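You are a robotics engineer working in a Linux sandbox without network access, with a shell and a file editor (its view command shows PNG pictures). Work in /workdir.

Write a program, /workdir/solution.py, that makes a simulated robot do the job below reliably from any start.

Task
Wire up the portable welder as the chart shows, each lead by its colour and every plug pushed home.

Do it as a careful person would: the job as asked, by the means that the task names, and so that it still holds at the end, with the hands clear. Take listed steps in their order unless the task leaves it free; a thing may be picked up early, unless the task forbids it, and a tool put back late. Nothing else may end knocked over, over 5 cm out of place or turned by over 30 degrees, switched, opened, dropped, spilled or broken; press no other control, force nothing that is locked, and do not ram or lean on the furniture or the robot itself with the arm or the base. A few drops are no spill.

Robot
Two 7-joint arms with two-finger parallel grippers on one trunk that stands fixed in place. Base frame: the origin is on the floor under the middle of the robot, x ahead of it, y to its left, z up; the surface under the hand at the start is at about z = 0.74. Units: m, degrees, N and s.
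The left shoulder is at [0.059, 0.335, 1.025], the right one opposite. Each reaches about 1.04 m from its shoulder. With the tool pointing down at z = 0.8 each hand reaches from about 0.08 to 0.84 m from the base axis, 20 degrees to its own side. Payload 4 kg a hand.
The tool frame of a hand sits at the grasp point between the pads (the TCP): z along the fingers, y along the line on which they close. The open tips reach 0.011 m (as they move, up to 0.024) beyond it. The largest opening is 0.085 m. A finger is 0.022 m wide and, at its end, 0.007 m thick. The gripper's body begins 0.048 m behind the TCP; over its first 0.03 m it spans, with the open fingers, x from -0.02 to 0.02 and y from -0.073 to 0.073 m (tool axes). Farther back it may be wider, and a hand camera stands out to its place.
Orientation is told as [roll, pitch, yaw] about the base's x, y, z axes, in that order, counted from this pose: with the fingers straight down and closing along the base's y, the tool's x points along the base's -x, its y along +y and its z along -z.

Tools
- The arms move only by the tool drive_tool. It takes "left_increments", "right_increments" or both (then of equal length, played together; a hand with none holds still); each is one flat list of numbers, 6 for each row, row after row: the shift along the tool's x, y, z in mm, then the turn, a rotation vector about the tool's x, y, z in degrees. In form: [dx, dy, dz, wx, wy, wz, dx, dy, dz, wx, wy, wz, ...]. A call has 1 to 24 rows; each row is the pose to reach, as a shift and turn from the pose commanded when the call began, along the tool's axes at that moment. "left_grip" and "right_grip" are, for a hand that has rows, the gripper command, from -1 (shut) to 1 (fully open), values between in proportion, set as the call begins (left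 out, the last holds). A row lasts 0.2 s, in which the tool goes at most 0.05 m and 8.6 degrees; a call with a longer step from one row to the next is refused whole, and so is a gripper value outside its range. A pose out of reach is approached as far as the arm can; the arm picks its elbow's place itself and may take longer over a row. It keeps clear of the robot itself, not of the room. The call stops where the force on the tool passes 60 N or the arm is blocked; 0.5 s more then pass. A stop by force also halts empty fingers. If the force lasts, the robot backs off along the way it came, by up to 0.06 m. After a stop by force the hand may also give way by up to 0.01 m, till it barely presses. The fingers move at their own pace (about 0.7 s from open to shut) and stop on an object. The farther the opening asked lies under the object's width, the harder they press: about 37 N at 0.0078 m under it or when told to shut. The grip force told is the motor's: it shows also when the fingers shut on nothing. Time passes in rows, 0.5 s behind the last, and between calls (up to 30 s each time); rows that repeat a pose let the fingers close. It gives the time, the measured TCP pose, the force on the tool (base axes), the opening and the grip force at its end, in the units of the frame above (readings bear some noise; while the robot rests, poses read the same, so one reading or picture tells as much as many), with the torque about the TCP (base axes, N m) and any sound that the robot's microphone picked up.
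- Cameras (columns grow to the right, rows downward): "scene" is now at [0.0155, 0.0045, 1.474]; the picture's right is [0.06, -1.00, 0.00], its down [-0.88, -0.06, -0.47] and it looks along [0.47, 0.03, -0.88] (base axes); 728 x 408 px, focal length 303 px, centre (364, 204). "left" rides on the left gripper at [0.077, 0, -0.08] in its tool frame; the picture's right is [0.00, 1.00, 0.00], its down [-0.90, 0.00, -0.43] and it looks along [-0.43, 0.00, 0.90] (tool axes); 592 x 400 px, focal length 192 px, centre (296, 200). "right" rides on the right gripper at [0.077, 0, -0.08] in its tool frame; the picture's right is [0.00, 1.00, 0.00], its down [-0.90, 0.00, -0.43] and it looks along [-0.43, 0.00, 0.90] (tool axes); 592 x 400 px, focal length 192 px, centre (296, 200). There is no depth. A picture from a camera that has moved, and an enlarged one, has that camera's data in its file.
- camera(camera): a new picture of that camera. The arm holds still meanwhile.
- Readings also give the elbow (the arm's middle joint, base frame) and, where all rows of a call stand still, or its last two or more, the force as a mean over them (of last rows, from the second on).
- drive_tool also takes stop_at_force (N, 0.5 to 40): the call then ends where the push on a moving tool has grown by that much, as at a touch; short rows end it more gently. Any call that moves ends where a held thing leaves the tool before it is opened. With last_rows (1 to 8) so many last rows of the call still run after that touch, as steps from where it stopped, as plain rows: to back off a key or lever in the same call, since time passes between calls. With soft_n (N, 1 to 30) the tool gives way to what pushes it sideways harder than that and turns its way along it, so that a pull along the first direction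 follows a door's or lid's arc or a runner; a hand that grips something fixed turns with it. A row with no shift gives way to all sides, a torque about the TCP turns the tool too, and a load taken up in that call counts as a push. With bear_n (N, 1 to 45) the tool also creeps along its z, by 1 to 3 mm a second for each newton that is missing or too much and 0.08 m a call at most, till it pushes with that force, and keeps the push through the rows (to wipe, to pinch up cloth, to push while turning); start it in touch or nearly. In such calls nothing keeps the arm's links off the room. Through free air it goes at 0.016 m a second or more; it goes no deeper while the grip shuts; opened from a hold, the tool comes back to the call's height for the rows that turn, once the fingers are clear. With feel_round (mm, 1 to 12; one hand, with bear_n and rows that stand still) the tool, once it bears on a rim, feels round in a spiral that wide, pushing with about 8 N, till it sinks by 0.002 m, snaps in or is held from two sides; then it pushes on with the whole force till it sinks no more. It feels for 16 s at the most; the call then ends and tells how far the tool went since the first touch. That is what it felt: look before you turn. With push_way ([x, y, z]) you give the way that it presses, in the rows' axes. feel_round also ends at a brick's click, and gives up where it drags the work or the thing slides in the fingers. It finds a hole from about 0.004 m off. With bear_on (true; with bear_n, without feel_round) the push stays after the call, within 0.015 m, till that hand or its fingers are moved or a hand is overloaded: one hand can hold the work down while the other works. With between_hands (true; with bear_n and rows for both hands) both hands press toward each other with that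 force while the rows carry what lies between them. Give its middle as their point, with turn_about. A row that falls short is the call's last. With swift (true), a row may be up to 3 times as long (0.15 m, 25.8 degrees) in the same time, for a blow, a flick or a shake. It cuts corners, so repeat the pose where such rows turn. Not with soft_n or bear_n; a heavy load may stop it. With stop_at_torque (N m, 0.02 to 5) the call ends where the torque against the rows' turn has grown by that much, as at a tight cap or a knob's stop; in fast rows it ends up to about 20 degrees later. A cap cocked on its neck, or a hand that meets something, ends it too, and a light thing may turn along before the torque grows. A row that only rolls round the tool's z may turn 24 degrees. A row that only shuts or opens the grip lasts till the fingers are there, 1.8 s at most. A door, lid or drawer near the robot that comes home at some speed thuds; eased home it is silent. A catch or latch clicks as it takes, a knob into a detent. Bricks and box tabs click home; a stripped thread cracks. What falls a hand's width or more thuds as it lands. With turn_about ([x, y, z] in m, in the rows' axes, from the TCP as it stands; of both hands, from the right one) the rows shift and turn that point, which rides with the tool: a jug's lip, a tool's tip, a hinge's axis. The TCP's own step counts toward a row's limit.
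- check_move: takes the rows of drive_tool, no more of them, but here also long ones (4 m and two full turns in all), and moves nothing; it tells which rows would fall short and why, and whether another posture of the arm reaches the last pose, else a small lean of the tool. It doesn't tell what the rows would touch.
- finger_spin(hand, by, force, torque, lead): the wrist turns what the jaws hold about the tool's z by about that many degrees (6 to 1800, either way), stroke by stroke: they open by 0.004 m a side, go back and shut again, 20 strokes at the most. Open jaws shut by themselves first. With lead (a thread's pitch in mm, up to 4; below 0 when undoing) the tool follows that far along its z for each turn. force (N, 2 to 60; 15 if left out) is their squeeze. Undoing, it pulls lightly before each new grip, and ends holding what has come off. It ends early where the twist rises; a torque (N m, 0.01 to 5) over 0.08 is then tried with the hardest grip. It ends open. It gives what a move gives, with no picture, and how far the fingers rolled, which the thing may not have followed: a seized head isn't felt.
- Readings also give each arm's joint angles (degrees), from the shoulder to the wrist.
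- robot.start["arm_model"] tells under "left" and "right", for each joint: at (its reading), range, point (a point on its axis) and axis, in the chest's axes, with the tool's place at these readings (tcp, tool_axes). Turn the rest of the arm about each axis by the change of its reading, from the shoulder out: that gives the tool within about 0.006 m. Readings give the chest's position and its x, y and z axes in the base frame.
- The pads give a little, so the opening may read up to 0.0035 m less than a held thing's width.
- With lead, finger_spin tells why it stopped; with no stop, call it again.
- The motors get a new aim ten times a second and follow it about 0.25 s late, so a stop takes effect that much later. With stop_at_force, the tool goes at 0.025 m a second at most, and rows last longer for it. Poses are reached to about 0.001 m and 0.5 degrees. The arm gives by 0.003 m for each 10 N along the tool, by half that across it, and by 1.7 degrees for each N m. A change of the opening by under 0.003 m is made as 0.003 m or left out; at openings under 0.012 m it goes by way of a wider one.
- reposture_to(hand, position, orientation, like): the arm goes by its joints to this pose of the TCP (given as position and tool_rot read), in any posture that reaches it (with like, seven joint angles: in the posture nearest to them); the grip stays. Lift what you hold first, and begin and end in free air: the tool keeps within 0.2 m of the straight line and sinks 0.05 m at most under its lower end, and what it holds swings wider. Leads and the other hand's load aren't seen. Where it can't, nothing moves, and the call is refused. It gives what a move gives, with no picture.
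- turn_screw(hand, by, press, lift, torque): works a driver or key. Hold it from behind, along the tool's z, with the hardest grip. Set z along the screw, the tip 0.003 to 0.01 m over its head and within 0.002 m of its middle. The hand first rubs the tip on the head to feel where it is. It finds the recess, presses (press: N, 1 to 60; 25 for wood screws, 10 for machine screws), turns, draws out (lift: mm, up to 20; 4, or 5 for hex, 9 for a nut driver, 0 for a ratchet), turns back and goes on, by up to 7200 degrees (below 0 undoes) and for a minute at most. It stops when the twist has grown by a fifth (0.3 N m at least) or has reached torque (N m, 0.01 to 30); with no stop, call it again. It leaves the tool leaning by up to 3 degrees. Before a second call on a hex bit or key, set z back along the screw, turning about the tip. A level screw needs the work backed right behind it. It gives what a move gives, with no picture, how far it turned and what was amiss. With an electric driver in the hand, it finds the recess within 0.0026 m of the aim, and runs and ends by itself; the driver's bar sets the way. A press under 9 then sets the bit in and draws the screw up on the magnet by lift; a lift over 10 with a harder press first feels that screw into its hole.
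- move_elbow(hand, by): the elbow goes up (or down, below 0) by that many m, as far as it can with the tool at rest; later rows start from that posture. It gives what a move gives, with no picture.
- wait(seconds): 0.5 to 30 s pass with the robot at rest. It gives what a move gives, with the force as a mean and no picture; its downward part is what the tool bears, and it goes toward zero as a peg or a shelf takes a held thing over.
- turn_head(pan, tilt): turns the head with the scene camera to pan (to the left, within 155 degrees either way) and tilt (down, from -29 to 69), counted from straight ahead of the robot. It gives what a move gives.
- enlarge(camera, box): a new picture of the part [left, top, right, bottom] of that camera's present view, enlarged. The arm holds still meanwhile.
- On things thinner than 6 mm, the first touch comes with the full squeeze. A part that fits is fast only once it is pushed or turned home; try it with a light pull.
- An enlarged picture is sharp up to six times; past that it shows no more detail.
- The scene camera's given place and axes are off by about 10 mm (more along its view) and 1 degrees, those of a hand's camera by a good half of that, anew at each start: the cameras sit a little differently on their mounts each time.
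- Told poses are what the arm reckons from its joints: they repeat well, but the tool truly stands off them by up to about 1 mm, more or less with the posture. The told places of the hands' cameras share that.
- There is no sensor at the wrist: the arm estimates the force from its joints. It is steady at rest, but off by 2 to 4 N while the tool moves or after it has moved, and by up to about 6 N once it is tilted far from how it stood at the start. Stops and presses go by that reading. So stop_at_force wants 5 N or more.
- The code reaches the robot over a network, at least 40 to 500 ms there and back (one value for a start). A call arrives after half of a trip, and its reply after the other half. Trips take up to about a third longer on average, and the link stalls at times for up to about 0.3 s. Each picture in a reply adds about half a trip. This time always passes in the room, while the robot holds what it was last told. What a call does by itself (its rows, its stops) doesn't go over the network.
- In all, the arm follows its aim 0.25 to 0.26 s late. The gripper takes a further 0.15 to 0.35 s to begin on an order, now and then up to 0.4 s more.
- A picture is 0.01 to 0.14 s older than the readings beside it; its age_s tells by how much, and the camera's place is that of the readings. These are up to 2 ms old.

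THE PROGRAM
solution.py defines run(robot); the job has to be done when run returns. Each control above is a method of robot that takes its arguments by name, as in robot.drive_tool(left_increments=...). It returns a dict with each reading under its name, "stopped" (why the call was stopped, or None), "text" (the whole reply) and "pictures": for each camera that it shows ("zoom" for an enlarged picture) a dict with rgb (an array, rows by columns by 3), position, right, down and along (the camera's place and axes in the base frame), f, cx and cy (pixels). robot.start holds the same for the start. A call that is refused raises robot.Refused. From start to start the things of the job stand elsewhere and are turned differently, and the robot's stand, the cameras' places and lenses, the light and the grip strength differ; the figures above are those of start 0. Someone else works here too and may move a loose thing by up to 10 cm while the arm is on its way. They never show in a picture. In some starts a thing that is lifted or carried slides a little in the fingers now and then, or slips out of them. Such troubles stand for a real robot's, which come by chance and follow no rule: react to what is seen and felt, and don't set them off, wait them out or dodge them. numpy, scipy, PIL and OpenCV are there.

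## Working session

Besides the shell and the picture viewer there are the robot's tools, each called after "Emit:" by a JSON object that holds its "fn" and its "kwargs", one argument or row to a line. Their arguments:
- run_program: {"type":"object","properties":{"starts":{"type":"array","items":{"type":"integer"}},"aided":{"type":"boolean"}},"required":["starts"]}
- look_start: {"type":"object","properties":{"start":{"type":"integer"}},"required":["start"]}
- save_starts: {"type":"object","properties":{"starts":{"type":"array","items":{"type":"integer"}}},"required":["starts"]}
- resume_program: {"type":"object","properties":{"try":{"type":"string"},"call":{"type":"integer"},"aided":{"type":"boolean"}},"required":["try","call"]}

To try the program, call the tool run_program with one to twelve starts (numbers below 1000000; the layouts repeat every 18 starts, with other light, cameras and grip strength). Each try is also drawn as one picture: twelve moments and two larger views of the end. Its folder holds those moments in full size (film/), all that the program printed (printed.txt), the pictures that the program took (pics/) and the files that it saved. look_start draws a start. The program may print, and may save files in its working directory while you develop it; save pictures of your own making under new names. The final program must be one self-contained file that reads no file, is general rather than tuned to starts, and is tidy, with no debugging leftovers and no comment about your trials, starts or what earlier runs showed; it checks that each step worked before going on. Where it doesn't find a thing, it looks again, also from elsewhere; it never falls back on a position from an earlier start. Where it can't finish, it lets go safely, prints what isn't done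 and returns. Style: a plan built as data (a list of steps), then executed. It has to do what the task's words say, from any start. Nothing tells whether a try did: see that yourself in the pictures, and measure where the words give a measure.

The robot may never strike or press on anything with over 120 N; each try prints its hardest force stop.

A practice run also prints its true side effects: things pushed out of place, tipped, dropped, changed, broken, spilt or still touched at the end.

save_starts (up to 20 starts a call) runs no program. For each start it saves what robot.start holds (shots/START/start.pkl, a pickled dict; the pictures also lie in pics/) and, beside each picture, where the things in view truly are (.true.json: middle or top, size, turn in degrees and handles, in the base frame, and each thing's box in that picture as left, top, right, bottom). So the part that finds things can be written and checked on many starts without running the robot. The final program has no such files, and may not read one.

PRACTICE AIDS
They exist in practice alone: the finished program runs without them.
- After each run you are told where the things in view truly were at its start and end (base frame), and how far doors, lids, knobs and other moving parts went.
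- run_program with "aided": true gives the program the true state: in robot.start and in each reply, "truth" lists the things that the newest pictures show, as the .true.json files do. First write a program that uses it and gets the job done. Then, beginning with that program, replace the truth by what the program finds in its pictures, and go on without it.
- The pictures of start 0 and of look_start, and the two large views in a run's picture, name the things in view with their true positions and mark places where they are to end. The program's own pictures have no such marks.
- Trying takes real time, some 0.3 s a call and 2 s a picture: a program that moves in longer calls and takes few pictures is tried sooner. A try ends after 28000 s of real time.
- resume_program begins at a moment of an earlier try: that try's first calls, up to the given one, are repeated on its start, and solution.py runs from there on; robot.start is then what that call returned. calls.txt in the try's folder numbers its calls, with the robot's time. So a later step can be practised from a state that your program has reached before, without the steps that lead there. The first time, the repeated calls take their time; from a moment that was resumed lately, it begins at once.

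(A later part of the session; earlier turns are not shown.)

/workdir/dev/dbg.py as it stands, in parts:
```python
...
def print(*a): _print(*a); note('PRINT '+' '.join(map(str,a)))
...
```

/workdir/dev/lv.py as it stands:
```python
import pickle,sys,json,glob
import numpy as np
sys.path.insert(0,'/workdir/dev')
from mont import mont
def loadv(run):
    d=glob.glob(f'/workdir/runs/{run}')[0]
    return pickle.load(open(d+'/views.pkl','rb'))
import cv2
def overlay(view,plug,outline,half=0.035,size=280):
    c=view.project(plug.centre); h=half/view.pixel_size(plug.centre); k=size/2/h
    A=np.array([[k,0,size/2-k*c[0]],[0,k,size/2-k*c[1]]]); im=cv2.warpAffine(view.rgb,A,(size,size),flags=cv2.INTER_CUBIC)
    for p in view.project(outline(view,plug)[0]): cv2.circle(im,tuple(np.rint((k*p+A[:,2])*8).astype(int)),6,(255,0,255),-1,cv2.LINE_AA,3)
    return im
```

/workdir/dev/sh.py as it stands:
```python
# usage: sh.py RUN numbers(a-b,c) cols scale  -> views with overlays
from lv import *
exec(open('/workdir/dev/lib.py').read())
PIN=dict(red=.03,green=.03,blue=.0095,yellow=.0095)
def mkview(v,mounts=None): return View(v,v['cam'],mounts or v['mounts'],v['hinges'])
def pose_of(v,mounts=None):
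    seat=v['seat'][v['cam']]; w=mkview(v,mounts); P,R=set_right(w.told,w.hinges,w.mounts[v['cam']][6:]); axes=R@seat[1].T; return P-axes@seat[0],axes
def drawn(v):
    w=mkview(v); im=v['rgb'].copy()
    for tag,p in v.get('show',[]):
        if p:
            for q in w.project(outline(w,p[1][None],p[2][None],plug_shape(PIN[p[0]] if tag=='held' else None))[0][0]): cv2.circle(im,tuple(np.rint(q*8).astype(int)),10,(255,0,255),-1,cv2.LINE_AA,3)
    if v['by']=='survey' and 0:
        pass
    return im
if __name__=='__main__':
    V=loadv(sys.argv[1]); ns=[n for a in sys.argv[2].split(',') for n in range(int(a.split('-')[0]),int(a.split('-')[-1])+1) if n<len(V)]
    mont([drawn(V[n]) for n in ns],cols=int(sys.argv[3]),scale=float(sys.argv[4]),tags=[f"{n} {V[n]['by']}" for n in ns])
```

Emit:
{"fn": "run_program", "kwargs": {
  "starts": [212,213,214,215,216,217,218,219,220,221,222,227]
}}

```text
start 212: the program ran to its end; ended at 803 s after 369 calls; force stops 0; side effects: none; picture: runs/069_start212/film.png
truly, at the start (base frame, m): yellow lead middle [0.273, 0.173, 0.742]; yellow plug middle [0.298, 0.051, 0.747], turned 21.0 degrees; yellow plug middle [0.335, 0.065, 0.747], turned 21.0 degrees; blue lead middle [0.424, -0.267, 0.743]; blue plug middle [0.405, -0.146, 0.747], turned -174.0 degrees; blue plug middle [0.445, -0.143, 0.747], turned -166.0 degrees; red lead middle [0.356, 0.091, 0.743]; red plug middle [0.352, -0.041, 0.747], turned -141.0 degrees; red plug middle [0.385, -0.019, 0.747], turned 28.0 degrees; green lead middle [0.341, -0.266, 0.743]; green plug middle [0.293, -0.14, 0.747], turned -4.0 degrees; green plug middle [0.332, -0.131, 0.747], turned 2.0 degrees; lens stand middle [0.535, 0.083, 0.795], turned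 -77.0 degrees; stylus stand middle [0.539, -0.239, 0.797], turned -87.0 degrees; earth block middle [0.511, -0.341, 0.76], turned -90.0 degrees; battery pack middle [0.534, 0.199, 0.765], turned -82.0 degrees
truly, at the end (base frame, m): yellow lead middle [0.502, 0.092, 0.817]; yellow plug middle [0.505, 0.195, 0.804], turned 0.0 degrees; yellow plug middle [0.512, -0.054, 0.826], turned 100.0 degrees; blue lead middle [0.583, 0.024, 0.848]; blue plug middle [0.512, -0.012, 0.826], turned -152.0 degrees; blue plug middle [0.505, 0.076, 0.782], turned -154.0 degrees; red lead middle [0.579, -0.191, 0.865]; red plug middle [0.509, -0.24, 0.784], turned -35.0 degrees; red plug middle [0.513, -0.139, 0.816], turned 13.0 degrees; green lead middle [0.556, -0.22, 0.845]; green plug middle [0.48, -0.341, 0.784], turned 165.0 degrees; green plug middle [0.513, -0.096, 0.816], turned -170.0 degrees; purple cloth middle [0.459, 0.419, 0.753], its own corners [[0.333, 0.509, 0.746], [0.332, 0.323, 0.748], [0.603, 0.35, 0.746], [0.596, 0.506, 0.746]], 64% lying open; pink mailer left inner wall middle [0.41, -0.598, 0.741], turned to 0.0 degrees (shut 90.0, open 0.0); wooden tray middle [0.46, 0.415, 0.749], turned -90.0 degrees; pink mailer left wall top middle [0.41, -0.63, 0.741], turned to 0.0 degrees (shut 90.0, open 0.0)
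truly, parts that move: pink mailer left inner wall turns from 90 (shut) to 0 (open) degrees: 0 at the start, 0 to 0 on the way, 0 at the end; pink mailer left wall top turns from 90 (shut) to 0 (open) degrees: 0 at the start, 0 to 0 on the way, 0 at the end; pink mailer left outer wall turns from 90 (shut) to 0 (open) degrees: -0 at the start, -0 to -0 on the way, -0 at the end; pink mailer left front ear turns from 90 (shut) to 0 (open) degrees: -0 at the start, -0 to -0 on the way, -0 at the end
Done: all plugs are home.

start 213: the program ran to its end; ended at 693 s after 361 calls; force stops 0; side effects: none; picture: runs/069_start213/film.png
truly, at the start (base frame, m): yellow lead middle [0.283, 0.152, 0.743]; yellow plug middle [0.258, 0.031, 0.747], turned -172.0 degrees; yellow plug middle [0.298, 0.029, 0.747], turned -170.0 degrees; blue lead middle [0.38, -0.288, 0.743]; blue plug middle [0.347, -0.169, 0.747], turned -167.0 degrees; blue plug middle [0.386, -0.164, 0.747], turned -130.0 degrees; red lead middle [0.38, 0.132, 0.743]; red plug middle [0.34, 0.01, 0.747], turned 164.0 degrees; red plug middle [0.377, -0.004, 0.747], turned -25.0 degrees; green lead middle [0.258, -0.28, 0.743]; green plug middle [0.24, -0.147, 0.747], turned -15.0 degrees; green plug middle [0.28, -0.147, 0.747], turned -10.0 degrees; battery pack middle [0.53, 0.23, 0.765], turned -100.0 degrees; lens stand middle [0.457, 0.121, 0.795], turned -88.0 degrees; stylus stand middle [0.475, -0.185, 0.797], turned -92.0 degrees; earth block middle [0.501, -0.291, 0.76], turned -97.0 degrees
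truly, at the end (base frame, m): yellow lead middle [0.497, 0.101, 0.828]; yellow plug middle [0.5, 0.235, 0.804], turned -37.0 degrees; yellow plug middle [0.457, -0.011, 0.826], turned -34.0 degrees; blue lead middle [0.433, 0.008, 0.826]; blue plug middle [0.426, 0.12, 0.782], turned -154.0 degrees; blue plug middle [0.456, 0.031, 0.826], turned 151.0 degrees; red lead middle [0.405, -0.091, 0.851]; red plug middle [0.445, -0.184, 0.784], turned 9.0 degrees; red plug middle [0.46, -0.095, 0.816], turned 19.0 degrees; green lead middle [0.498, -0.187, 0.833]; green plug middle [0.471, -0.287, 0.784], turned -179.0 degrees; green plug middle [0.459, -0.053, 0.816], turned -153.0 degrees; purple cloth middle [0.409, 0.469, 0.753], its own corners [[0.283, 0.559, 0.746], [0.282, 0.373, 0.748], [0.553, 0.4, 0.746], [0.546, 0.556, 0.746]], 64% lying open; wooden tray middle [0.41, 0.465, 0.749], turned -90.0 degrees; pink mailer left inner wall middle [0.36, -0.548, 0.741], turned to 0.0 degrees (shut 90.0, open 0.0); pink mailer left wall top middle [0.36, -0.58, 0.741], turned to 0.0 degrees (shut 90.0, open 0.0)
truly, parts that move: pink mailer left inner wall turns from 90 (shut) to 0 (open) degrees: 0 at the start, 0 to 0 on the way, 0 at the end; pink mailer left wall top turns from 90 (shut) to 0 (open) degrees: 0 at the start, 0 to 0 on the way, 0 at the end; pink mailer left outer wall turns from 90 (shut) to 0 (open) degrees: -0 at the start, -0 to -0 on the way, -0 at the end
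Done: all plugs are home.

start 214: the program ran to its end; ended at 1288 s after 581 calls; force stops 0; side effects: none; picture: runs/069_start214/film.png
truly, at the start (base frame, m): yellow lead middle [0.395, 0.331, 0.743]; yellow plug middle [0.388, 0.207, 0.747], turned -163.0 degrees; yellow plug middle [0.428, 0.211, 0.747], turned -161.0 degrees; blue lead middle [0.496, -0.192, 0.743]; blue plug middle [0.448, -0.077, 0.747], turned -160.0 degrees; blue plug middle [0.487, -0.068, 0.747], turned -123.0 degrees; red lead middle [0.485, 0.196, 0.743]; red plug middle [0.443, 0.069, 0.747], turned -180.0 degrees; red plug middle [0.482, 0.062, 0.747], turned -22.0 degrees; green lead middle [0.383, -0.201, 0.743]; green plug middle [0.35, -0.071, 0.747], turned -9.0 degrees; green plug middle [0.39, -0.067, 0.747], turned -4.0 degrees; battery pack middle [0.603, 0.331, 0.765], turned -90.0 degrees; lens stand middle [0.584, 0.235, 0.795], turned -89.0 degrees; stylus stand middle [0.593, -0.097, 0.797], turned -92.0 degrees; earth block middle [0.589, -0.204, 0.76], turned -93.0 degrees
truly, at the end (base frame, m): yellow lead middle [0.605, 0.216, 0.88]; yellow plug middle [0.571, 0.087, 0.826], turned 23.0 degrees; yellow plug middle [0.573, 0.33, 0.804], turned 68.0 degrees; blue lead middle [0.546, 0.027, 0.817]; blue plug middle [0.407, 0.063, 0.747], turned -117.0 degrees; blue plug middle [0.563, 0.128, 0.826], turned 176.0 degrees; red lead middle [0.56, 0.016, 0.827]; red plug middle [0.563, -0.096, 0.784], turned -37.0 degrees; red plug middle [0.586, 0.004, 0.816], turned 30.0 degrees; green lead middle [0.625, -0.077, 0.84]; green plug middle [0.559, -0.203, 0.784], turned -158.0 degrees; green plug middle [0.578, 0.046, 0.816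], turned -171.0 degrees; pink mailer left front ear middle [0.378, -0.521, 0.741], turned to -0.0 degrees (shut 90.0, open 0.0); pink mailer left outer wall middle [0.46, -0.512, 0.741], turned to -0.0 degrees (shut 90.0, open 0.0); pink mailer left wall top middle [0.46, -0.48, 0.741], turned to 0.0 degrees (shut 90.0, open 0.0); pink mailer left inner wall middle [0.46, -0.448, 0.741], turned to 0.0 degrees (shut 90.0, open 0.0)
truly, parts that move: pink mailer left inner wall turns from 90 (shut) to 0 (open) degrees: 0 at the start, 0 to 0 on the way, 0 at the end; pink mailer left wall top turns from 90 (shut) to 0 (open) degrees: 0 at the start, 0 to 0 on the way, 0 at the end; pink mailer left front ear turns from 90 (shut) to 0 (open) degrees: -0 at the start, -0 to -0 on the way, -0 at the end; pink mailer left outer wall turns from 90 (shut) to 0 (open) degrees: -0 at the start, -0 to -0 on the way, -0 at the end
connect: the blue lead is not connected after 8 attempts
connect: the blue lead is not connected after 8 attempts
Not done: the blue plug is not in the lens's socket

start 215: the program ran to its end; ended at 749 s after 363 calls; force stops 0; side effects: none; picture: runs/069_start215/film.png
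truly, at the start (base frame, m): yellow lead middle [0.294, 0.28, 0.743]; yellow plug middle [0.256, 0.169, 0.747], turned 162.0 degrees; yellow plug middle [0.293, 0.153, 0.747], turned 167.0 degrees; blue lead middle [0.363, -0.104, 0.743]; blue plug middle [0.343, 0.019, 0.747], turned -173.0 degrees; blue plug middle [0.383, 0.019, 0.747], turned -135.0 degrees; red lead middle [0.342, 0.369, 0.743]; red plug middle [0.335, 0.235, 0.747], turned -165.0 degrees; red plug middle [0.374, 0.239, 0.747], turned -7.0 degrees; green lead middle [0.295, -0.14, 0.743]; green plug middle [0.267, -0.009, 0.747], turned -10.0 degrees; green plug middle [0.307, -0.006, 0.747], turned -6.0 degrees; battery pack middle [0.46, 0.381, 0.765], turned -75.0 degrees; lens stand middle [0.471, 0.274, 0.795], turned -89.0 degrees; stylus stand middle [0.479, -0.042, 0.797], turned -86.0 degrees; earth block middle [0.515, -0.152, 0.76], turned -102.0 degrees
truly, at the end (base frame, m): yellow lead middle [0.48, 0.282, 0.835]; yellow plug middle [0.431, 0.375, 0.805], turned 8.0 degrees; yellow plug middle [0.463, 0.137, 0.826], turned 7.0 degrees; blue lead middle [0.439, 0.159, 0.829]; blue plug middle [0.44, 0.273, 0.782], turned -123.0 degrees; blue plug middle [0.459, 0.178, 0.826], turned 173.0 degrees; red lead middle [0.44, 0.07, 0.832]; red plug middle [0.449, -0.044, 0.784], turned -8.0 degrees; red plug middle [0.471, 0.053, 0.816], turned 42.0 degrees; green lead middle [0.474, -0.044, 0.828]; green plug middle [0.467, 0.095, 0.816], turned -136.0 degrees; green plug middle [0.485, -0.145, 0.784], turned 166.0 degrees; pink mailer left outer wall middle [0.36, -0.462, 0.741], turned to -0.0 degrees (shut 90.0, open 0.0); pink mailer left wall top middle [0.36, -0.43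, 0.741], turned to 0.0 degrees (shut 90.0, open 0.0); pink mailer middle [0.36, -0.58, 0.741], turned -90.0 degrees; pink mailer left back ear middle [0.442, -0.471, 0.741], turned to 0.0 degrees (shut 90.0, open 0.0)
truly, parts that move: pink mailer left inner wall turns from 90 (shut) to 0 (open) degrees: 0 at the start, 0 to 0 on the way, 0 at the end; pink mailer left outer wall turns from 90 (shut) to 0 (open) degrees: -0 at the start, -0 to -0 on the way, -0 at the end; pink mailer left wall top turns from 90 (shut) to 0 (open) degrees: 0 at the start, 0 to 0 on the way, 0 at the end; pink mailer left back ear turns from 90 (shut) to 0 (open) degrees: 0 at the start, 0 to 0 on the way, 0 at the end; pink mailer left front ear turns from 90 (shut) to 0 (open) degrees: -0 at the start, -0 to -0 on the way, -0 at the end
Done: all plugs are home.

start 216: the program ran to its end; ended at 795 s after 341 calls; force stops 0; side effects: none; picture: runs/069_start216/film.png
truly, at the start (base frame, m): yellow lead middle [0.295, 0.31, 0.744]; yellow plug middle [0.285, 0.186, 0.747], turned 66.0 degrees; yellow plug middle [0.326, 0.19, 0.747], turned -172.0 degrees; blue lead middle [0.445, -0.263, 0.743]; blue plug middle [0.398, -0.157, 0.747], turned -146.0 degrees; blue plug middle [0.433, -0.137, 0.747], turned -142.0 degrees; red lead middle [0.293, 0.185, 0.743]; red plug middle [0.307, 0.05, 0.747], turned -77.0 degrees; red plug middle [0.346, 0.061, 0.747], turned -2.0 degrees; green lead middle [0.308, -0.245, 0.743]; green plug middle [0.278, -0.114, 0.747], turned -10.0 degrees; green plug middle [0.318, -0.111, 0.747], turned -5.0 degrees; stylus stand middle [0.527, -0.141, 0.797], turned -83.0 degrees; earth block middle [0.516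, -0.248, 0.76], turned -86.0 degrees; portable welder middle [0.486, 0.014, 0.776], turned -93.0 degrees; wiring chart middle [0.741, -0.066, 0.873], turned -91.0 degrees
truly, at the end (base frame, m): yellow lead middle [0.453, 0.174, 0.821]; yellow plug middle [0.466, 0.036, 0.826], turned -105.0 degrees; yellow plug middle [0.425, 0.274, 0.804], turned 34.0 degrees; blue lead middle [0.441, 0.058, 0.815]; blue plug middle [0.441, 0.164, 0.782], turned -177.0 degrees; blue plug middle [0.468, 0.078, 0.826], turned 158.0 degrees; red lead middle [0.532, -0.092, 0.901]; red plug middle [0.497, -0.145, 0.784], turned -34.0 degrees; red plug middle [0.461, -0.048, 0.816], turned 26.0 degrees; green lead middle [0.47, -0.152, 0.816]; green plug middle [0.463, -0.006, 0.816], turned -165.0 degrees; green plug middle [0.486, -0.25, 0.784], turned 172.0 degrees; purple cloth middle [0.409, 0.519, 0.753], its own corners [[0.283, 0.609, 0.746], [0.282, 0.423, 0.748], [0.554, 0.449, 0.746], [0.547, 0.606, 0.746]], 64% lying open; pink mailer left inner wall middle [0.36, -0.498, 0.741], turned to 0.0 degrees (shut 90.0, open 0.0); pink mailer left wall top middle [0.36, -0.53, 0.741], turned to 0.0 degrees (shut 90.0, open 0.0); wooden tray middle [0.41, 0.515, 0.749], turned -90.0 degrees
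truly, parts that move: pink mailer left inner wall turns from 90 (shut) to 0 (open) degrees: 0 at the start, 0 to 0 on the way, 0 at the end; pink mailer left wall top turns from 90 (shut) to 0 (open) degrees: 0 at the start, 0 to 0 on the way, 0 at the end; pink mailer left outer wall turns from 90 (shut) to 0 (open) degrees: -0 at the start, -0 to -0 on the way, -0 at the end; pink mailer left back ear turns from 90 (shut) to 0 (open) degrees: 0 at the start, 0 to 0 on the way, 0 at the end
Done: all plugs are home.

start 217: the program ran to its end; ended at 805 s after 418 calls; force stops 0; side effects: none; picture: runs/069_start217/film.png
truly, at the start (base frame, m): yellow lead middle [0.339, 0.277, 0.743]; yellow plug middle [0.344, 0.153, 0.747], turned -158.0 degrees; yellow plug middle [0.383, 0.161, 0.747], turned -156.0 degrees; blue lead middle [0.46, -0.207, 0.743]; blue plug middle [0.435, -0.085, 0.747], turned -65.0 degrees; blue plug middle [0.475, -0.084, 0.747], turned -139.0 degrees; red lead middle [0.442, 0.293, 0.743]; red plug middle [0.468, 0.161, 0.747], turned -150.0 degrees; red plug middle [0.506, 0.174, 0.747], turned 7.0 degrees; green lead middle [0.41, -0.106, 0.743]; green plug middle [0.428, 0.008, 0.747], turned 1.0 degrees; green plug middle [0.467, 0.013, 0.747], turned -7.0 degrees; lens stand middle [0.602, 0.18, 0.795], turned -83.0 degrees; battery pack middle [0.61, 0.283, 0.765], turned -80.0 degrees; portable welder middle [0.577, 0.019, 0.776], turned -85.0 degrees; stylus stand middle [0.597, -0.143, 0.797], turned -93.0 degrees
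truly, at the end (base frame, m): yellow lead middle [0.621, 0.139, 0.857]; yellow plug middle [0.582, 0.277, 0.805], turned -55.0 degrees; yellow plug middle [0.553, 0.038, 0.826], turned -33.0 degrees; blue lead middle [0.628, 0.118, 0.872]; blue plug middle [0.549, 0.079, 0.826], turned 160.0 degrees; blue plug middle [0.571, 0.175, 0.782], turned -42.0 degrees; red lead middle [0.593, -0.11, 0.917]; red plug middle [0.567, -0.141, 0.784], turned -38.0 degrees; red plug middle [0.561, -0.046, 0.816], turned 19.0 degrees; green lead middle [0.598, -0.149, 0.834]; green plug middle [0.556, -0.253, 0.784], turned 166.0 degrees; green plug middle [0.557, -0.004, 0.816], turned -152.0 degrees; pink mailer left front ear middle [0.379, -0.571, 0.741], turned to -0.0 degrees (shut 90.0, open 0.0); pink mailer left inner wall middle [0.46, -0.498, 0.741], turned to 0.0 degrees (shut 90.0, open 0.0); pink mailer left wall top middle [0.46, -0.53, 0.741], turned to 0.0 degrees (shut 90.0, open 0.0); pink mailer left outer wall middle [0.46, -0.562, 0.741], turned to -0.0 degrees (shut 90.0, open 0.0)
truly, parts that move: pink mailer left inner wall turns from 90 (shut) to 0 (open) degrees: 0 at the start, 0 to 0 on the way, 0 at the end; pink mailer left front ear turns from 90 (shut) to 0 (open) degrees: -0 at the start, -0 to -0 on the way, -0 at the end; pink mailer left wall top turns from 90 (shut) to 0 (open) degrees: 0 at the start, 0 to 0 on the way, 0 at the end; pink mailer left outer wall turns from 90 (shut) to 0 (open) degrees: -0 at the start, -0 to -0 on the way, -0 at the end
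blue lead: the fingers have no room round the plug
Done: all plugs are home.

start 218: the program ran to its end; ended at 807 s after 383 calls; force stops 0; side effects: none; picture: runs/069_start218/film.png
truly, at the start (base frame, m): yellow lead middle [0.251, 0.217, 0.743]; yellow plug middle [0.258, 0.093, 0.747], turned -157.0 degrees; yellow plug middle [0.297, 0.101, 0.747], turned -155.0 degrees; blue lead middle [0.37, -0.162, 0.743]; blue plug middle [0.348, -0.041, 0.747], turned -172.0 degrees; blue plug middle [0.388, -0.038, 0.747], turned -164.0 degrees; red lead middle [0.355, 0.211, 0.743]; red plug middle [0.335, 0.078, 0.747], turned -170.0 degrees; red plug middle [0.375, 0.078, 0.747], turned -13.0 degrees; green lead middle [0.277, -0.223, 0.743]; green plug middle [0.257, -0.09, 0.747], turned -14.0 degrees; green plug middle [0.297, -0.09, 0.747], turned -9.0 degrees; stylus stand middle [0.457, -0.148, 0.797], turned -94.0 degrees; earth block middle [0.498, -0.242, 0.76], turned -88.0 degrees; battery pack middle [0.456, 0.289, 0.765], turned -85.0 degrees; lens stand middle [0.508, 0.186, 0.795], turned -87.0 degrees
truly, at the end (base frame, m): yellow lead middle [0.496, 0.171, 0.88]; yellow plug middle [0.426, 0.286, 0.804], turned -21.0 degrees; yellow plug middle [0.452, 0.041, 0.826], turned -21.0 degrees; blue lead middle [0.502, 0.144, 0.903]; blue plug middle [0.452, 0.083, 0.826], turned -18.0 degrees; blue plug middle [0.477, 0.184, 0.782], turned 62.0 degrees; red lead middle [0.408, -0.092, 0.912]; red plug middle [0.427, -0.146, 0.784], turned -32.0 degrees; red plug middle [0.452, -0.043, 0.816], turned 31.0 degrees; green lead middle [0.501, -0.116, 0.818]; green plug middle [0.468, -0.242, 0.784], turned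 -167.0 degrees; green plug middle [0.452, -0.001, 0.816], turned -141.0 degrees; purple cloth middle [0.409, 0.519, 0.753], its own corners [[0.283, 0.609, 0.746], [0.282, 0.423, 0.748], [0.553, 0.45, 0.746], [0.546, 0.606, 0.746]], 64% lying open; pink mailer left inner wall middle [0.36, -0.498, 0.741], turned to 0.0 degrees (shut 90.0, open 0.0); wooden tray middle [0.41, 0.515, 0.749], turned -90.0 degrees; pink mailer left wall top middle [0.36, -0.53, 0.741], turned to 0.0 degrees (shut 90.0, open 0.0)
truly, parts that move: pink mailer left inner wall turns from 90 (shut) to 0 (open) degrees: 0 at the start, 0 to 0 on the way, 0 at the end; pink mailer left wall top turns from 90 (shut) to 0 (open) degrees: 0 at the start, 0 to 0 on the way, 0 at the end; pink mailer left outer wall turns from 90 (shut) to 0 (open) degrees: -0 at the start, -0 to -0 on the way, -0 at the end; pink mailer left front ear turns from 90 (shut) to 0 (open) degrees: -0 at the start, -0 to -0 on the way, -0 at the end
Done: all plugs are home.

start 219: the program ran to its end; ended at 1074 s after 497 calls; force stops 0; side effects: none; picture: runs/069_start219/film.png
truly, at the start (base frame, m): yellow lead middle [0.387, 0.176, 0.743]; yellow plug middle [0.385, 0.052, 0.747], turned -161.0 degrees; yellow plug middle [0.424, 0.057, 0.747], turned -159.0 degrees; blue lead middle [0.45, -0.218, 0.743]; blue plug middle [0.437, -0.094, 0.747], turned -177.0 degrees; blue plug middle [0.477, -0.096, 0.747], turned -139.0 degrees; red lead middle [0.465, 0.112, 0.743]; red plug middle [0.445, -0.021, 0.747], turned -172.0 degrees; red plug middle [0.485, -0.021, 0.747], turned -10.0 degrees; green lead middle [0.3, -0.24, 0.73]; green plug middle [0.342, -0.114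, 0.747], turned 150.0 degrees; green plug middle [0.377, -0.134, 0.747], turned 149.0 degrees; lens stand middle [0.581, 0.08, 0.795], turned -90.0 degrees; battery pack middle [0.59, 0.17, 0.765], turned -92.0 degrees; portable welder middle [0.609, -0.08, 0.776], turned -78.0 degrees; stylus stand middle [0.627, -0.248, 0.797], turned -96.0 degrees
truly, at the end (base frame, m): yellow lead middle [0.558, 0.078, 0.819]; yellow plug middle [0.56, 0.171, 0.804], turned 3.0 degrees; yellow plug middle [0.582, -0.064, 0.827], turned 155.0 degrees; blue lead middle [0.618, 0.055, 0.878]; blue plug middle [0.55, 0.08, 0.782], turned -139.0 degrees; blue plug middle [0.574, -0.023, 0.826], turned -158.0 degrees; red lead middle [0.662, -0.185, 0.877]; red plug middle [0.597, -0.245, 0.784], turned 119.0 degrees; red plug middle [0.6, -0.147, 0.816], turned -174.0 degrees; green lead middle [0.616, -0.229, 0.856]; green plug middle [0.592, -0.106, 0.816], turned -106.0 degrees; green plug middle [0.55, -0.347, 0.784], turned 35.0 degrees; pink mailer left inner wall middle [0.46, -0.598, 0.741], turned to 0.0 degrees (shut 90.0, open 0.0); purple cloth middle [0.509, 0.419, 0.753], its own corners [[0.383, 0.509, 0.746], [0.382, 0.323, 0.748], [0.653, 0.35, 0.746], [0.646, 0.506, 0.746]], 64% lying open; pink mailer left wall top middle [0.46, -0.63, 0.741], turned to 0.0 degrees (shut 90.0, open 0.0); wooden tray middle [0.51, 0.415, 0.749], turned -90.0 degrees
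truly, parts that move: pink mailer left inner wall turns from 90 (shut) to 0 (open) degrees: 0 at the start, 0 to 0 on the way, 0 at the end; pink mailer left wall top turns from 90 (shut) to 0 (open) degrees: 0 at the start, 0 to 0 on the way, 0 at the end; pink mailer left front ear turns from 90 (shut) to 0 (open) degrees: -0 at the start, -0 to -0 on the way, -0 at the end; pink mailer left outer wall turns from 90 (shut) to 0 (open) degrees: -0 at the start, -0 to -0 on the way, -0 at the end
blue lead: the fingers met something on their way down
blue lead: the fingers met something on their way down
blue lead: the fingers met something on their way down
Done: all plugs are home.

start 220: the program ran to its end; ended at 715 s after 343 calls; force stops 0; side effects: none; picture: runs/069_start220/film.png
truly, at the start (base frame, m): yellow lead middle [0.299, 0.17, 0.743]; yellow plug middle [0.24, 0.06, 0.747], turned 174.0 degrees; yellow plug middle [0.278, 0.047, 0.747], turned -177.0 degrees; blue lead middle [0.329, -0.148, 0.743]; blue plug middle [0.344, -0.024, 0.747], turned 174.0 degrees; blue plug middle [0.382, -0.036, 0.747], turned -30.0 degrees; red lead middle [0.347, 0.259, 0.744]; red plug middle [0.322, 0.127, 0.747], turned 176.0 degrees; red plug middle [0.361, 0.125, 0.747], turned 178.0 degrees; green lead middle [0.302, -0.214, 0.744]; green plug middle [0.244, -0.092, 0.747], turned -161.0 degrees; green plug middle [0.293, -0.079, 0.747], turned 177.0 degrees; lens stand middle [0.481, 0.18, 0.795], turned -90.0 degrees; stylus stand middle [0.533, -0.144, 0.797], turned -98.0 degrees; battery pack middle [0.525, 0.273, 0.765], turned -88.0 degrees; portable welder middle [0.498, 0.019, 0.776], turned -99.0 degrees
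truly, at the end (base frame, m): yellow lead middle [0.508, 0.166, 0.832]; yellow plug middle [0.495, 0.272, 0.804], turned -37.0 degrees; yellow plug middle [0.48, 0.044, 0.826], turned -27.0 degrees; blue lead middle [0.451, 0.068, 0.834]; blue plug middle [0.45, 0.18, 0.782], turned -139.0 degrees; blue plug middle [0.487, 0.085, 0.826], turned 170.0 degrees; red lead middle [0.544, -0.08, 0.892]; red plug middle [0.504, -0.14, 0.784], turned -39.0 degrees; red plug middle [0.466, -0.039, 0.816], turned 35.0 degrees; green lead middle [0.546, -0.116, 0.878]; green plug middle [0.508, -0.243, 0.784], turned -169.0 degrees; green plug middle [0.473, 0.002, 0.816], turned -144.0 degrees; purple cloth middle [0.409, 0.519, 0.753], its own corners [[0.283, 0.609, 0.746], [0.282, 0.423, 0.748], [0.554, 0.449, 0.746], [0.547, 0.606, 0.746]], 64% lying open; pink mailer left inner wall middle [0.36, -0.498, 0.741], turned to 0.0 degrees (shut 90.0, open 0.0); pink mailer left wall top middle [0.36, -0.53, 0.741], turned to 0.0 degrees (shut 90.0, open 0.0); wooden tray middle [0.41, 0.515, 0.749], turned -90.0 degrees
truly, parts that move: pink mailer left inner wall turns from 90 (shut) to 0 (open) degrees: 0 at the start, 0 to 0 on the way, 0 at the end; pink mailer left wall top turns from 90 (shut) to 0 (open) degrees: 0 at the start, 0 to 0 on the way, 0 at the end; pink mailer left outer wall turns from 90 (shut) to 0 (open) degrees: -0 at the start, -0 to -0 on the way, -0 at the end; pink mailer left back ear turns from 90 (shut) to 0 (open) degrees: 0 at the start, 0 to 0 on the way, 0 at the end
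Done: all plugs are home.

start 221: the program ran to its end; ended at 708 s after 346 calls; force stops 0; side effects: none; picture: runs/069_start221/film.png
truly, at the start (base frame, m): yellow lead middle [0.3, 0.186, 0.743]; yellow plug middle [0.254, 0.077, 0.747], turned 160.0 degrees; yellow plug middle [0.29, 0.06, 0.747], turned 163.0 degrees; blue lead middle [0.347, -0.174, 0.743]; blue plug middle [0.346, -0.049, 0.747], turned 179.0 degrees; blue plug middle [0.386, -0.056, 0.747], turned -175.0 degrees; red lead middle [0.356, 0.258, 0.743]; red plug middle [0.335, 0.125, 0.747], turned -170.0 degrees; red plug middle [0.375, 0.125, 0.747], turned -13.0 degrees; green lead middle [0.285, -0.2, 0.743]; green plug middle [0.259, -0.068, 0.747], turned -6.0 degrees; green plug middle [0.299, -0.066, 0.747], turned -18.0 degrees; battery pack middle [0.504, 0.281, 0.765], turned -86.0 degrees; lens stand middle [0.503, 0.17, 0.795], turned -89.0 degrees; portable welder middle [0.511, 0.018, 0.776], turned -91.0 degrees; stylus stand middle [0.489, -0.14, 0.797], turned -91.0 degrees
truly, at the end (base frame, m): yellow lead middle [0.517, 0.17, 0.83]; yellow plug middle [0.474, 0.279, 0.804], turned -13.0 degrees; yellow plug middle [0.49, 0.039, 0.826], turned -22.0 degrees; blue lead middle [0.465, 0.06, 0.826]; blue plug middle [0.472, 0.169, 0.782], turned -152.0 degrees; blue plug middle [0.491, 0.081, 0.826], turned 168.0 degrees; red lead middle [0.467, -0.028, 0.827]; red plug middle [0.459, -0.14, 0.784], turned -24.0 degrees; red plug middle [0.488, -0.045, 0.816], turned 26.0 degrees; green lead middle [0.508, -0.142, 0.832]; green plug middle [0.464, -0.241, 0.784], turned -173.0 degrees; green plug middle [0.489, -0.003, 0.816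], turned -148.0 degrees; purple cloth middle [0.409, 0.519, 0.753], its own corners [[0.283, 0.609, 0.746], [0.282, 0.423, 0.748], [0.553, 0.45, 0.746], [0.546, 0.606, 0.746]], 64% lying open; pink mailer left inner wall middle [0.36, -0.498, 0.741], turned to 0.0 degrees (shut 90.0, open 0.0); pink mailer left wall top middle [0.36, -0.53, 0.741], turned to 0.0 degrees (shut 90.0, open 0.0); wooden tray middle [0.41, 0.515, 0.749], turned -90.0 degrees
truly, parts that move: pink mailer left inner wall turns from 90 (shut) to 0 (open) degrees: 0 at the start, 0 to 0 on the way, 0 at the end; pink mailer left wall top turns from 90 (shut) to 0 (open) degrees: 0 at the start, 0 to 0 on the way, 0 at the end; pink mailer left outer wall turns from 90 (shut) to 0 (open) degrees: -0 at the start, -0 to -0 on the way, -0 at the end; pink mailer left front ear turns from 90 (shut) to 0 (open) degrees: -0 at the start, -0 to -0 on the way, -0 at the end
Done: all plugs are home.

start 222: the program ran to its end; ended at 698 s after 364 calls; force stops 0; side effects: none; picture: runs/069_start222/film.png
truly, at the start (base frame, m): yellow lead middle [0.239, 0.259, 0.743]; yellow plug middle [0.272, 0.139, 0.747], turned 18.0 degrees; yellow plug middle [0.308, 0.155, 0.747], turned 15.0 degrees; blue lead middle [0.366, -0.145, 0.743]; blue plug middle [0.345, -0.023, 0.747], turned -173.0 degrees; blue plug middle [0.385, -0.022, 0.747], turned -136.0 degrees; red lead middle [0.382, 0.19, 0.743]; red plug middle [0.325, 0.068, 0.747], turned 173.0 degrees; red plug middle [0.363, 0.056, 0.747], turned -29.0 degrees; green lead middle [0.278, -0.21, 0.743]; green plug middle [0.268, -0.076, 0.747], turned -18.0 degrees; green plug middle [0.308, -0.079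, 0.747], turned -14.0 degrees; battery pack middle [0.498, 0.281, 0.765], turned -92.0 degrees; lens stand middle [0.491, 0.174, 0.795], turned -82.0 degrees; stylus stand middle [0.476, -0.132, 0.797], turned -88.0 degrees; portable welder middle [0.48, 0.018, 0.776], turned -85.0 degrees
truly, at the end (base frame, m): yellow lead middle [0.508, 0.161, 0.877]; yellow plug middle [0.456, 0.037, 0.826], turned -34.0 degrees; yellow plug middle [0.468, 0.282, 0.804], turned 108.0 degrees; blue lead middle [0.518, 0.115, 0.89]; blue plug middle [0.453, 0.079, 0.826], turned 163.0 degrees; blue plug middle [0.461, 0.169, 0.782], turned -117.0 degrees; red lead middle [0.414, -0.035, 0.854]; red plug middle [0.446, -0.133, 0.784], turned -33.0 degrees; red plug middle [0.463, -0.047, 0.816], turned 51.0 degrees; green lead middle [0.493, -0.139, 0.832]; green plug middle [0.452, -0.236, 0.784], turned -176.0 degrees; green plug middle [0.46, -0.005, 0.816], turned -151.0 degrees; purple cloth middle [0.409, 0.519, 0.753], its own corners [[0.283, 0.609, 0.746], [0.282, 0.423, 0.748], [0.553, 0.45, 0.746], [0.546, 0.606, 0.746]], 64% lying open; pink mailer left inner wall middle [0.36, -0.498, 0.741], turned to 0.0 degrees (shut 90.0, open 0.0); pink mailer left wall top middle [0.36, -0.53, 0.741], turned to 0.0 degrees (shut 90.0, open 0.0); wooden tray middle [0.41, 0.515, 0.749], turned -90.0 degrees
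truly, parts that move: pink mailer left inner wall turns from 90 (shut) to 0 (open) degrees: 0 at the start, 0 to 0 on the way, 0 at the end; pink mailer left wall top turns from 90 (shut) to 0 (open) degrees: 0 at the start, 0 to 0 on the way, 0 at the end; pink mailer left outer wall turns from 90 (shut) to 0 (open) degrees: -0 at the start, -0 to -0 on the way, -0 at the end; pink mailer left front ear turns from 90 (shut) to 0 (open) degrees: -0 at the start, -0 to -0 on the way, -0 at the end
Done: all plugs are home.

start 227: the program ran to its end; ended at 754 s after 382 calls; force stops 0; side effects: none; picture: runs/069_start227/film.png
truly, at the start (base frame, m): yellow lead middle [0.249, 0.169, 0.743]; yellow plug middle [0.243, 0.045, 0.747], turned -164.0 degrees; yellow plug middle [0.281, 0.049, 0.747], turned -60.0 degrees; blue lead middle [0.407, -0.223, 0.743]; blue plug middle [0.344, -0.116, 0.747], turned -107.0 degrees; blue plug middle [0.381, -0.102, 0.747], turned -142.0 degrees; red lead middle [0.33, 0.225, 0.743]; red plug middle [0.341, 0.096, 0.747], turned -148.0 degrees; red plug middle [0.383, 0.096, 0.747], turned -41.0 degrees; green lead middle [0.309, -0.135, 0.743]; green plug middle [0.348, -0.022, 0.747], turned -13.0 degrees; green plug middle [0.388, -0.026, 0.747], turned -101.0 degrees; battery pack middle [0.468, 0.281, 0.765], turned -78.0 degrees; stylus stand middle [0.475, -0.144, 0.797], turned -88.0 degrees; lens stand middle [0.478, 0.173, 0.795], turned -93.0 degrees; portable welder middle [0.49, 0.017, 0.776], turned -86.0 degrees
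truly, at the end (base frame, m): yellow lead middle [0.499, 0.149, 0.829]; yellow plug middle [0.438, 0.275, 0.804], turned -28.0 degrees; yellow plug middle [0.467, 0.037, 0.826], turned -35.0 degrees; blue lead middle [0.529, 0.112, 0.849]; blue plug middle [0.464, 0.079, 0.826], turned 162.0 degrees; blue plug middle [0.447, 0.174, 0.782], turned -166.0 degrees; red lead middle [0.446, -0.033, 0.832]; red plug middle [0.445, -0.145, 0.784], turned -42.0 degrees; red plug middle [0.472, -0.047, 0.816], turned 28.0 degrees; green lead middle [0.495, -0.151, 0.823]; green plug middle [0.505, -0.244, 0.784], turned -153.0 degrees; green plug middle [0.47, -0.005, 0.816], turned -152.0 degrees; purple cloth middle [0.409, 0.519, 0.753], its own corners [[0.283, 0.609, 0.746], [0.282, 0.423, 0.748], [0.553, 0.45, 0.746], [0.546, 0.606, 0.746]], 64% lying open; pink mailer left inner wall middle [0.36, -0.498, 0.741], turned to 0.0 degrees (shut 90.0, open 0.0); pink mailer left wall top middle [0.36, -0.53, 0.741], turned to 0.0 degrees (shut 90.0, open 0.0); wooden tray middle [0.41, 0.515, 0.749], turned -90.0 degrees
truly, parts that move: pink mailer left inner wall turns from 90 (shut) to 0 (open) degrees: 0 at the start, 0 to 0 on the way, 0 at the end; pink mailer left wall top turns from 90 (shut) to 0 (open) degrees: 0 at the start, 0 to 0 on the way, 0 at the end; pink mailer left outer wall turns from 90 (shut) to 0 (open) degrees: -0 at the start, -0 to -0 on the way, -0 at the end; pink mailer left front ear turns from 90 (shut) to 0 (open) degrees: -0 at the start, -0 to -0 on the way, -0 at the end
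Done: all plugs are home.
```

```bash
cd /workdir/dev; grep -E "plugs blue|route|PRINT|order" ../runs/069_start214/log.txt | cut -c1-150 | sed -n 1,40p; python3 - <<'E'
from sh import *
V=loadv('069_start214'); print([(k,i,int(V[i]['t'])) for k,i in enumerate([i for i,v in enumerate(V) if v['by']=='survey' and v['cam']=='scene'])])
E
```

```text
76 order order=['green', 'yellow', 'blue', 'red']
97 route arm=right socket=('welder', 2) style=[78 0.000 0.030 0.000] s=0.000 at=[0.391 -0.078 0.747] gcost=0.435 cost=2.7 tried=1
174 route arm=left socket=('earth', 0) style=[78 0.000 0.030 0.000] s=0.000 at=[0.377 -0.070 0.749] gcost=0.000 cost=2.4 tried=1
245 route arm=right socket=('welder', 1) style=[78 0.000 0.030 0.000] s=0.000 at=[0.389 0.207 0.748] gcost=0.355 cost=2.4 tried=1
325 route arm=right socket=('battery', 0) style=[78 -8.0 0.030 0.000] s=0.000 at=[0.445 0.157 0.747] gcost=2.8 cost=5.3 tried=1
395 plugs blue p0=[0.488 -0.068 0.747 -0.232 0.973 0.007 0.052] p1=[0.449 -0.078 0.747 -0.233 0.972 0.007 0.091]
407 route arm=right socket=('welder', 0) style=[78 0.000 0.022 0.000] s=0.000 at=[0.488 -0.068 0.747] gcost=0.878 cost=2.6 tried=1
477 plugs blue p0=[0.431 -0.039 0.747 -0.994 -0.105 0.004 0.112]
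490 route arm=left socket=None style=[70 0.000 0.030 0.000] s=0.000 at=[0.431 -0.039 0.747] gcost=0.320 cost=0.741 tried=1
524 plugs blue p0=[0.433 -0.015 0.748 -0.995 0.090 -0.046 0.112]
533 route arm=left socket=None style=[70 0.000 0.030 0.000] s=0.000 at=[0.433 -0.015 0.748] gcost=1.3 cost=1.7 tried=1
561 plugs blue p0=[0.425 -0.032 0.747 -0.999 -0.051 -0.001 0.119]
576 route arm=left socket=None style=[70 0.000 0.030 0.000] s=0.030 at=[0.455 -0.030 0.747] gcost=2.0 cost=2.5 tried=1
612 plugs blue p0=[0.409 -0.029 0.747 -0.997 -0.081 -0.002 0.135]
622 route arm=left socket=None style=[70 0.000 0.030 0.000] s=0.000 at=[0.409 -0.029 0.747] gcost=2.3 cost=2.7 tried=1
650 plugs blue p0=[0.386 -0.032 0.747 -0.995 -0.098 0.002 0.157]
664 route arm=left socket=None style=[90 0.000 0.030 0.000] s=0.030 at=[0.416 -0.029 0.747] gcost=3.0 cost=3.6 tried=1
700 plugs blue p0=[0.415 -0.029 0.747 -0.994 -0.110 0.007 0.129]
708 route arm=left socket=None style=[70 0.000 0.030 0.000] s=0.000 at=[0.415 -0.029 0.747] gcost=3.3 cost=3.8 tried=1
736 plugs blue p0=[0.402 -0.051 0.747 -0.975 -0.222 0.000 0.139]
749 route arm=left socket=None style=[70 0.000 0.030 0.000] s=0.030 at=[0.431 -0.044 0.747] gcost=4.1 cost=4.5 tried=1
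784 PRINT connect: the blue lead is not connected after 8 attempts 
794 route arm=left socket=('welder', 3) style=[78 -8.0 0.022 0.000] s=0.000 at=[0.485 0.071 0.747] gcost=1.9 cost=3.3 tried=1
857 route arm=left socket=('stylus', 0) style=[70 0.000 0.030 0.000] s=0.000 at=[0.435 0.053 0.749] gcost=0.320 cost=2.3 tried=1
935 plugs blue p0=[0.425 -0.026 0.747 -1.000 0.002 0.004 0.121]
944 route arm=left socket=None style=[70 0.000 0.030 0.000] s=0.000 at=[0.425 -0.026 0.747] gcost=4.3 cost=4.7 tried=1
973 plugs blue p0=[0.408 -0.030 0.747 -0.997 -0.075 0.005 0.136]
987 route arm=left socket=None style=[90 0.000 0.030 0.000] s=0.030 at=[0.438 -0.028 0.747] gcost=5.0 cost=5.5 tried=1
1024 plugs blue p0=[0.385 -0.012 0.748 -1.000 0.016 0.004 0.159]
1032 route arm=left socket=None style=[70 0.000 0.030 0.000] s=0.000 at=[0.385 -0.012 0.748] gcost=5.3 cost=5.7 tried=1
1061 plugs blue p0=[0.418 -0.013 0.747 -1.000 0.018 0.001 0.127]
1075 route arm=left socket=None style=[90 0.000 0.030 0.000] s=0.030 at=[0.448 -0.013 0.748] gcost=6.0 cost=6.4 tried=1
1111 plugs blue p0=[0.400 0.007 0.747 -0.994 0.106 -0.008 0.141]
1120 route arm=left socket=None style=[70 0.000 0.030 0.000] s=0.000 at=[0.400 0.007 0.747] gcost=6.3 cost=6.7 tried=1
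1147 plugs blue p0=[0.394 0.023 0.747 -0.977 0.215 0.006 0.146]
1162 route arm=left socket=None style=[90 0.000 0.030 0.000] s=0.030 at=[0.423 0.017 0.747] gcost=7.1 cost=7.6 tried=1
1197 plugs blue p0=[0.396 0.043 0.748 -0.947 0.321 0.009 0.145]
1206 route arm=left socket=None style=[70 0.000 0.030 0.000] s=0.000 at=[0.396 0.043 0.748] gcost=7.3 cost=7.8 tried=1
1234 plugs blue p0=[0.407 0.057 0.747 -0.903 0.429 -0.001 0.137]
1250 route arm=left socket=None style=[70 0.000 0.030 0.000] s=0.030 at=[0.434 0.044 0.747] gcost=8.1 cost=8.7 tried=1
[(0, 14, 75), (1, 23, 165), (2, 32, 231), (3, 41, 315), (4, 50, 395), (5, 59, 476), (6, 63, 523), (7, 67, 561), (8, 71, 612), (9, 75, 650), (10, 79, 699), (11, 83, 736), (12, 87, 783), (13, 96, 849), (14, 105, 935), (15, 109, 973), (16, 113, 1023), (17, 117, 1060), (18, 121, 1110), (19, 125, 1147), (20, 129, 1197), (21, 133, 1234), (22, 137, 1286)]
```

```bash
cd /workdir/dev; wc -l p1.py p2.py p2c.py p2b.py p3.py p4.py p5.py; cat off.py; cat res.py; cat x13.py
```

```text
   341 p1.py
   235 p2.py
    39 p2c.py
   232 p2b.py
   136 p3.py
   336 p4.py
   556 p5.py
  1875 total
# offline helpers: bench + arms from a saved survey
import sys,time
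from sh import *
class FakeArm:
    def __init__(s,st,name):
        s.name,s.side=name,SIDE[name]; s.chain=Chain(st['arm_model'][name],np.array(st['chest position'])); s.shoulder=s.chain.points[1]
def survey_of(name,k,refind=False):
    V=loadv(name); S=[i for i,v in enumerate(V) if v['by']=='survey' and v['cam']=='scene']; i=S[int(k)]
    views=[mkview(v) for v in V[i:i+3]]; b0=V[i]['bench']; b=Bench(b0['table'],dict(b0['sockets']),dict(b0['yaws'])); b.filled=dict(b0['filled'])
    if refind:
        for d in BLOCKS:
            t=time.time(); old=b.middle(d),b.yaws[d]
            if find_again(views,b,d) or time.time()-t>0.8: print('   ',name,k,d,'moved',(1000*(b.middle(d)-old[0])).round(1),np.degrees(b.yaws[d]-old[1]).round(1),f'{time.time()-t:.1f}s')
    for colour in HUE:
        seated=[b.seated(s,colour) for s,o in b.filled.items() if o==colour]
        loose=find_plugs(views,colour,b.table,seated)[:2-len(seated)] if len(seated)<2 else []
        b.loose+=loose; b.cords[colour]=[trace_cord(views,p,b.table) for p in seated+loose]
    st=pickle.load(open(f"../shots/{int(name.split('start')[1])%18}/start.pkl",'rb'))
    return views,b,[FakeArm(st,h) for h in HANDS],len(S)

# practice harness: rebuild the job's state from a saved survey, for resume_program
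def revive(robot,name,k,survey=True):
    V=_pk.load(open(f'/workdir/runs/{name}/views.pkl','rb')); i=[i for i,v in enumerate(V) if v['by']=='survey' and v['cam']=='scene'][k]
    now=robot.start
    class P:
        start=_pk.load(open(f"/workdir/shots/{int(name.split('start')[1])%18}/start.pkl",'rb'))
        def __getattr__(s,a): return getattr(robot,a)
    job=Job(P()); rig=job.rig; rig.mounts.update(V[i]['mounts'])
    for h,a in rig.arms.items(): a.seat=V[i]['seat'][h]
    rig.state=robot.wait(seconds=0.5); rig.scene=robot.camera(camera='scene')['pictures']['scene']
    b0=V[i]['bench']; job.bench=Bench(b0['table'],dict(b0['sockets']),dict(b0['yaws'])); job.bench.filled=dict(b0['filled'])
    job.chart={'blue':(0,'lens'),'yellow':(1,'battery'),'green':(2,'earth'),'red':(3,'stylus')}
    if survey: job.survey()
    return job

def at_press(robot,name):
    """state right after line_up of that run (resumed there)"""
    V=_pk.load(open(f'/workdir/runs/{name}/views.pkl','rb')); now=robot.start['time_s']
    v=[v for v in V if v['by']=='look_in_hand' and v['t']<now+0.05][-1]
    class P:
        start=_pk.load(open(f"/workdir/shots/{int(name.split('start')[1])%18}/start.pkl",'rb'))
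        def __getattr__(s,a): return getattr(robot,a)
    job=Job(P()); rig=job.rig; rig.mounts.update(v['mounts'])
    for h,a in rig.arms.items(): a.seat=v['seat'][h]
    rig.state=robot.start
    b0=v['bench']; job.bench=Bench(b0['table'],dict(b0['sockets']),dict(b0['yaws'])); job.bench.filled=dict(b0['filled'])
    job.chart={'blue':(0,'lens'),'yellow':(1,'battery'),'green':(2,'earth'),'red':(3,'stylus')}
    arm=rig.arms[v['cam']]; w=View(v,v['cam'],rig.mounts,v['hinges'])
    held=Plug(*v['show'][0][1]).seen_from(arm.pose_in(w))
    socket=min(job.bench.sockets,key=lambda s:np.linalg.norm(job.bench.sockets[s]-held.carried_to(arm.pose).centre))
    return job,arm,held,socket,PIN_L[job.chart[held.colour][1]]
def run(robot):
    try:
        job=revive(robot,'060_start209',8)
        job.connect('red')
        for s in list(job.bench.filled): perform(job,('make_fast',s))
        print(job.left_undone())
    finally: _pk.dump(_V,open('views.pkl','wb'))
```

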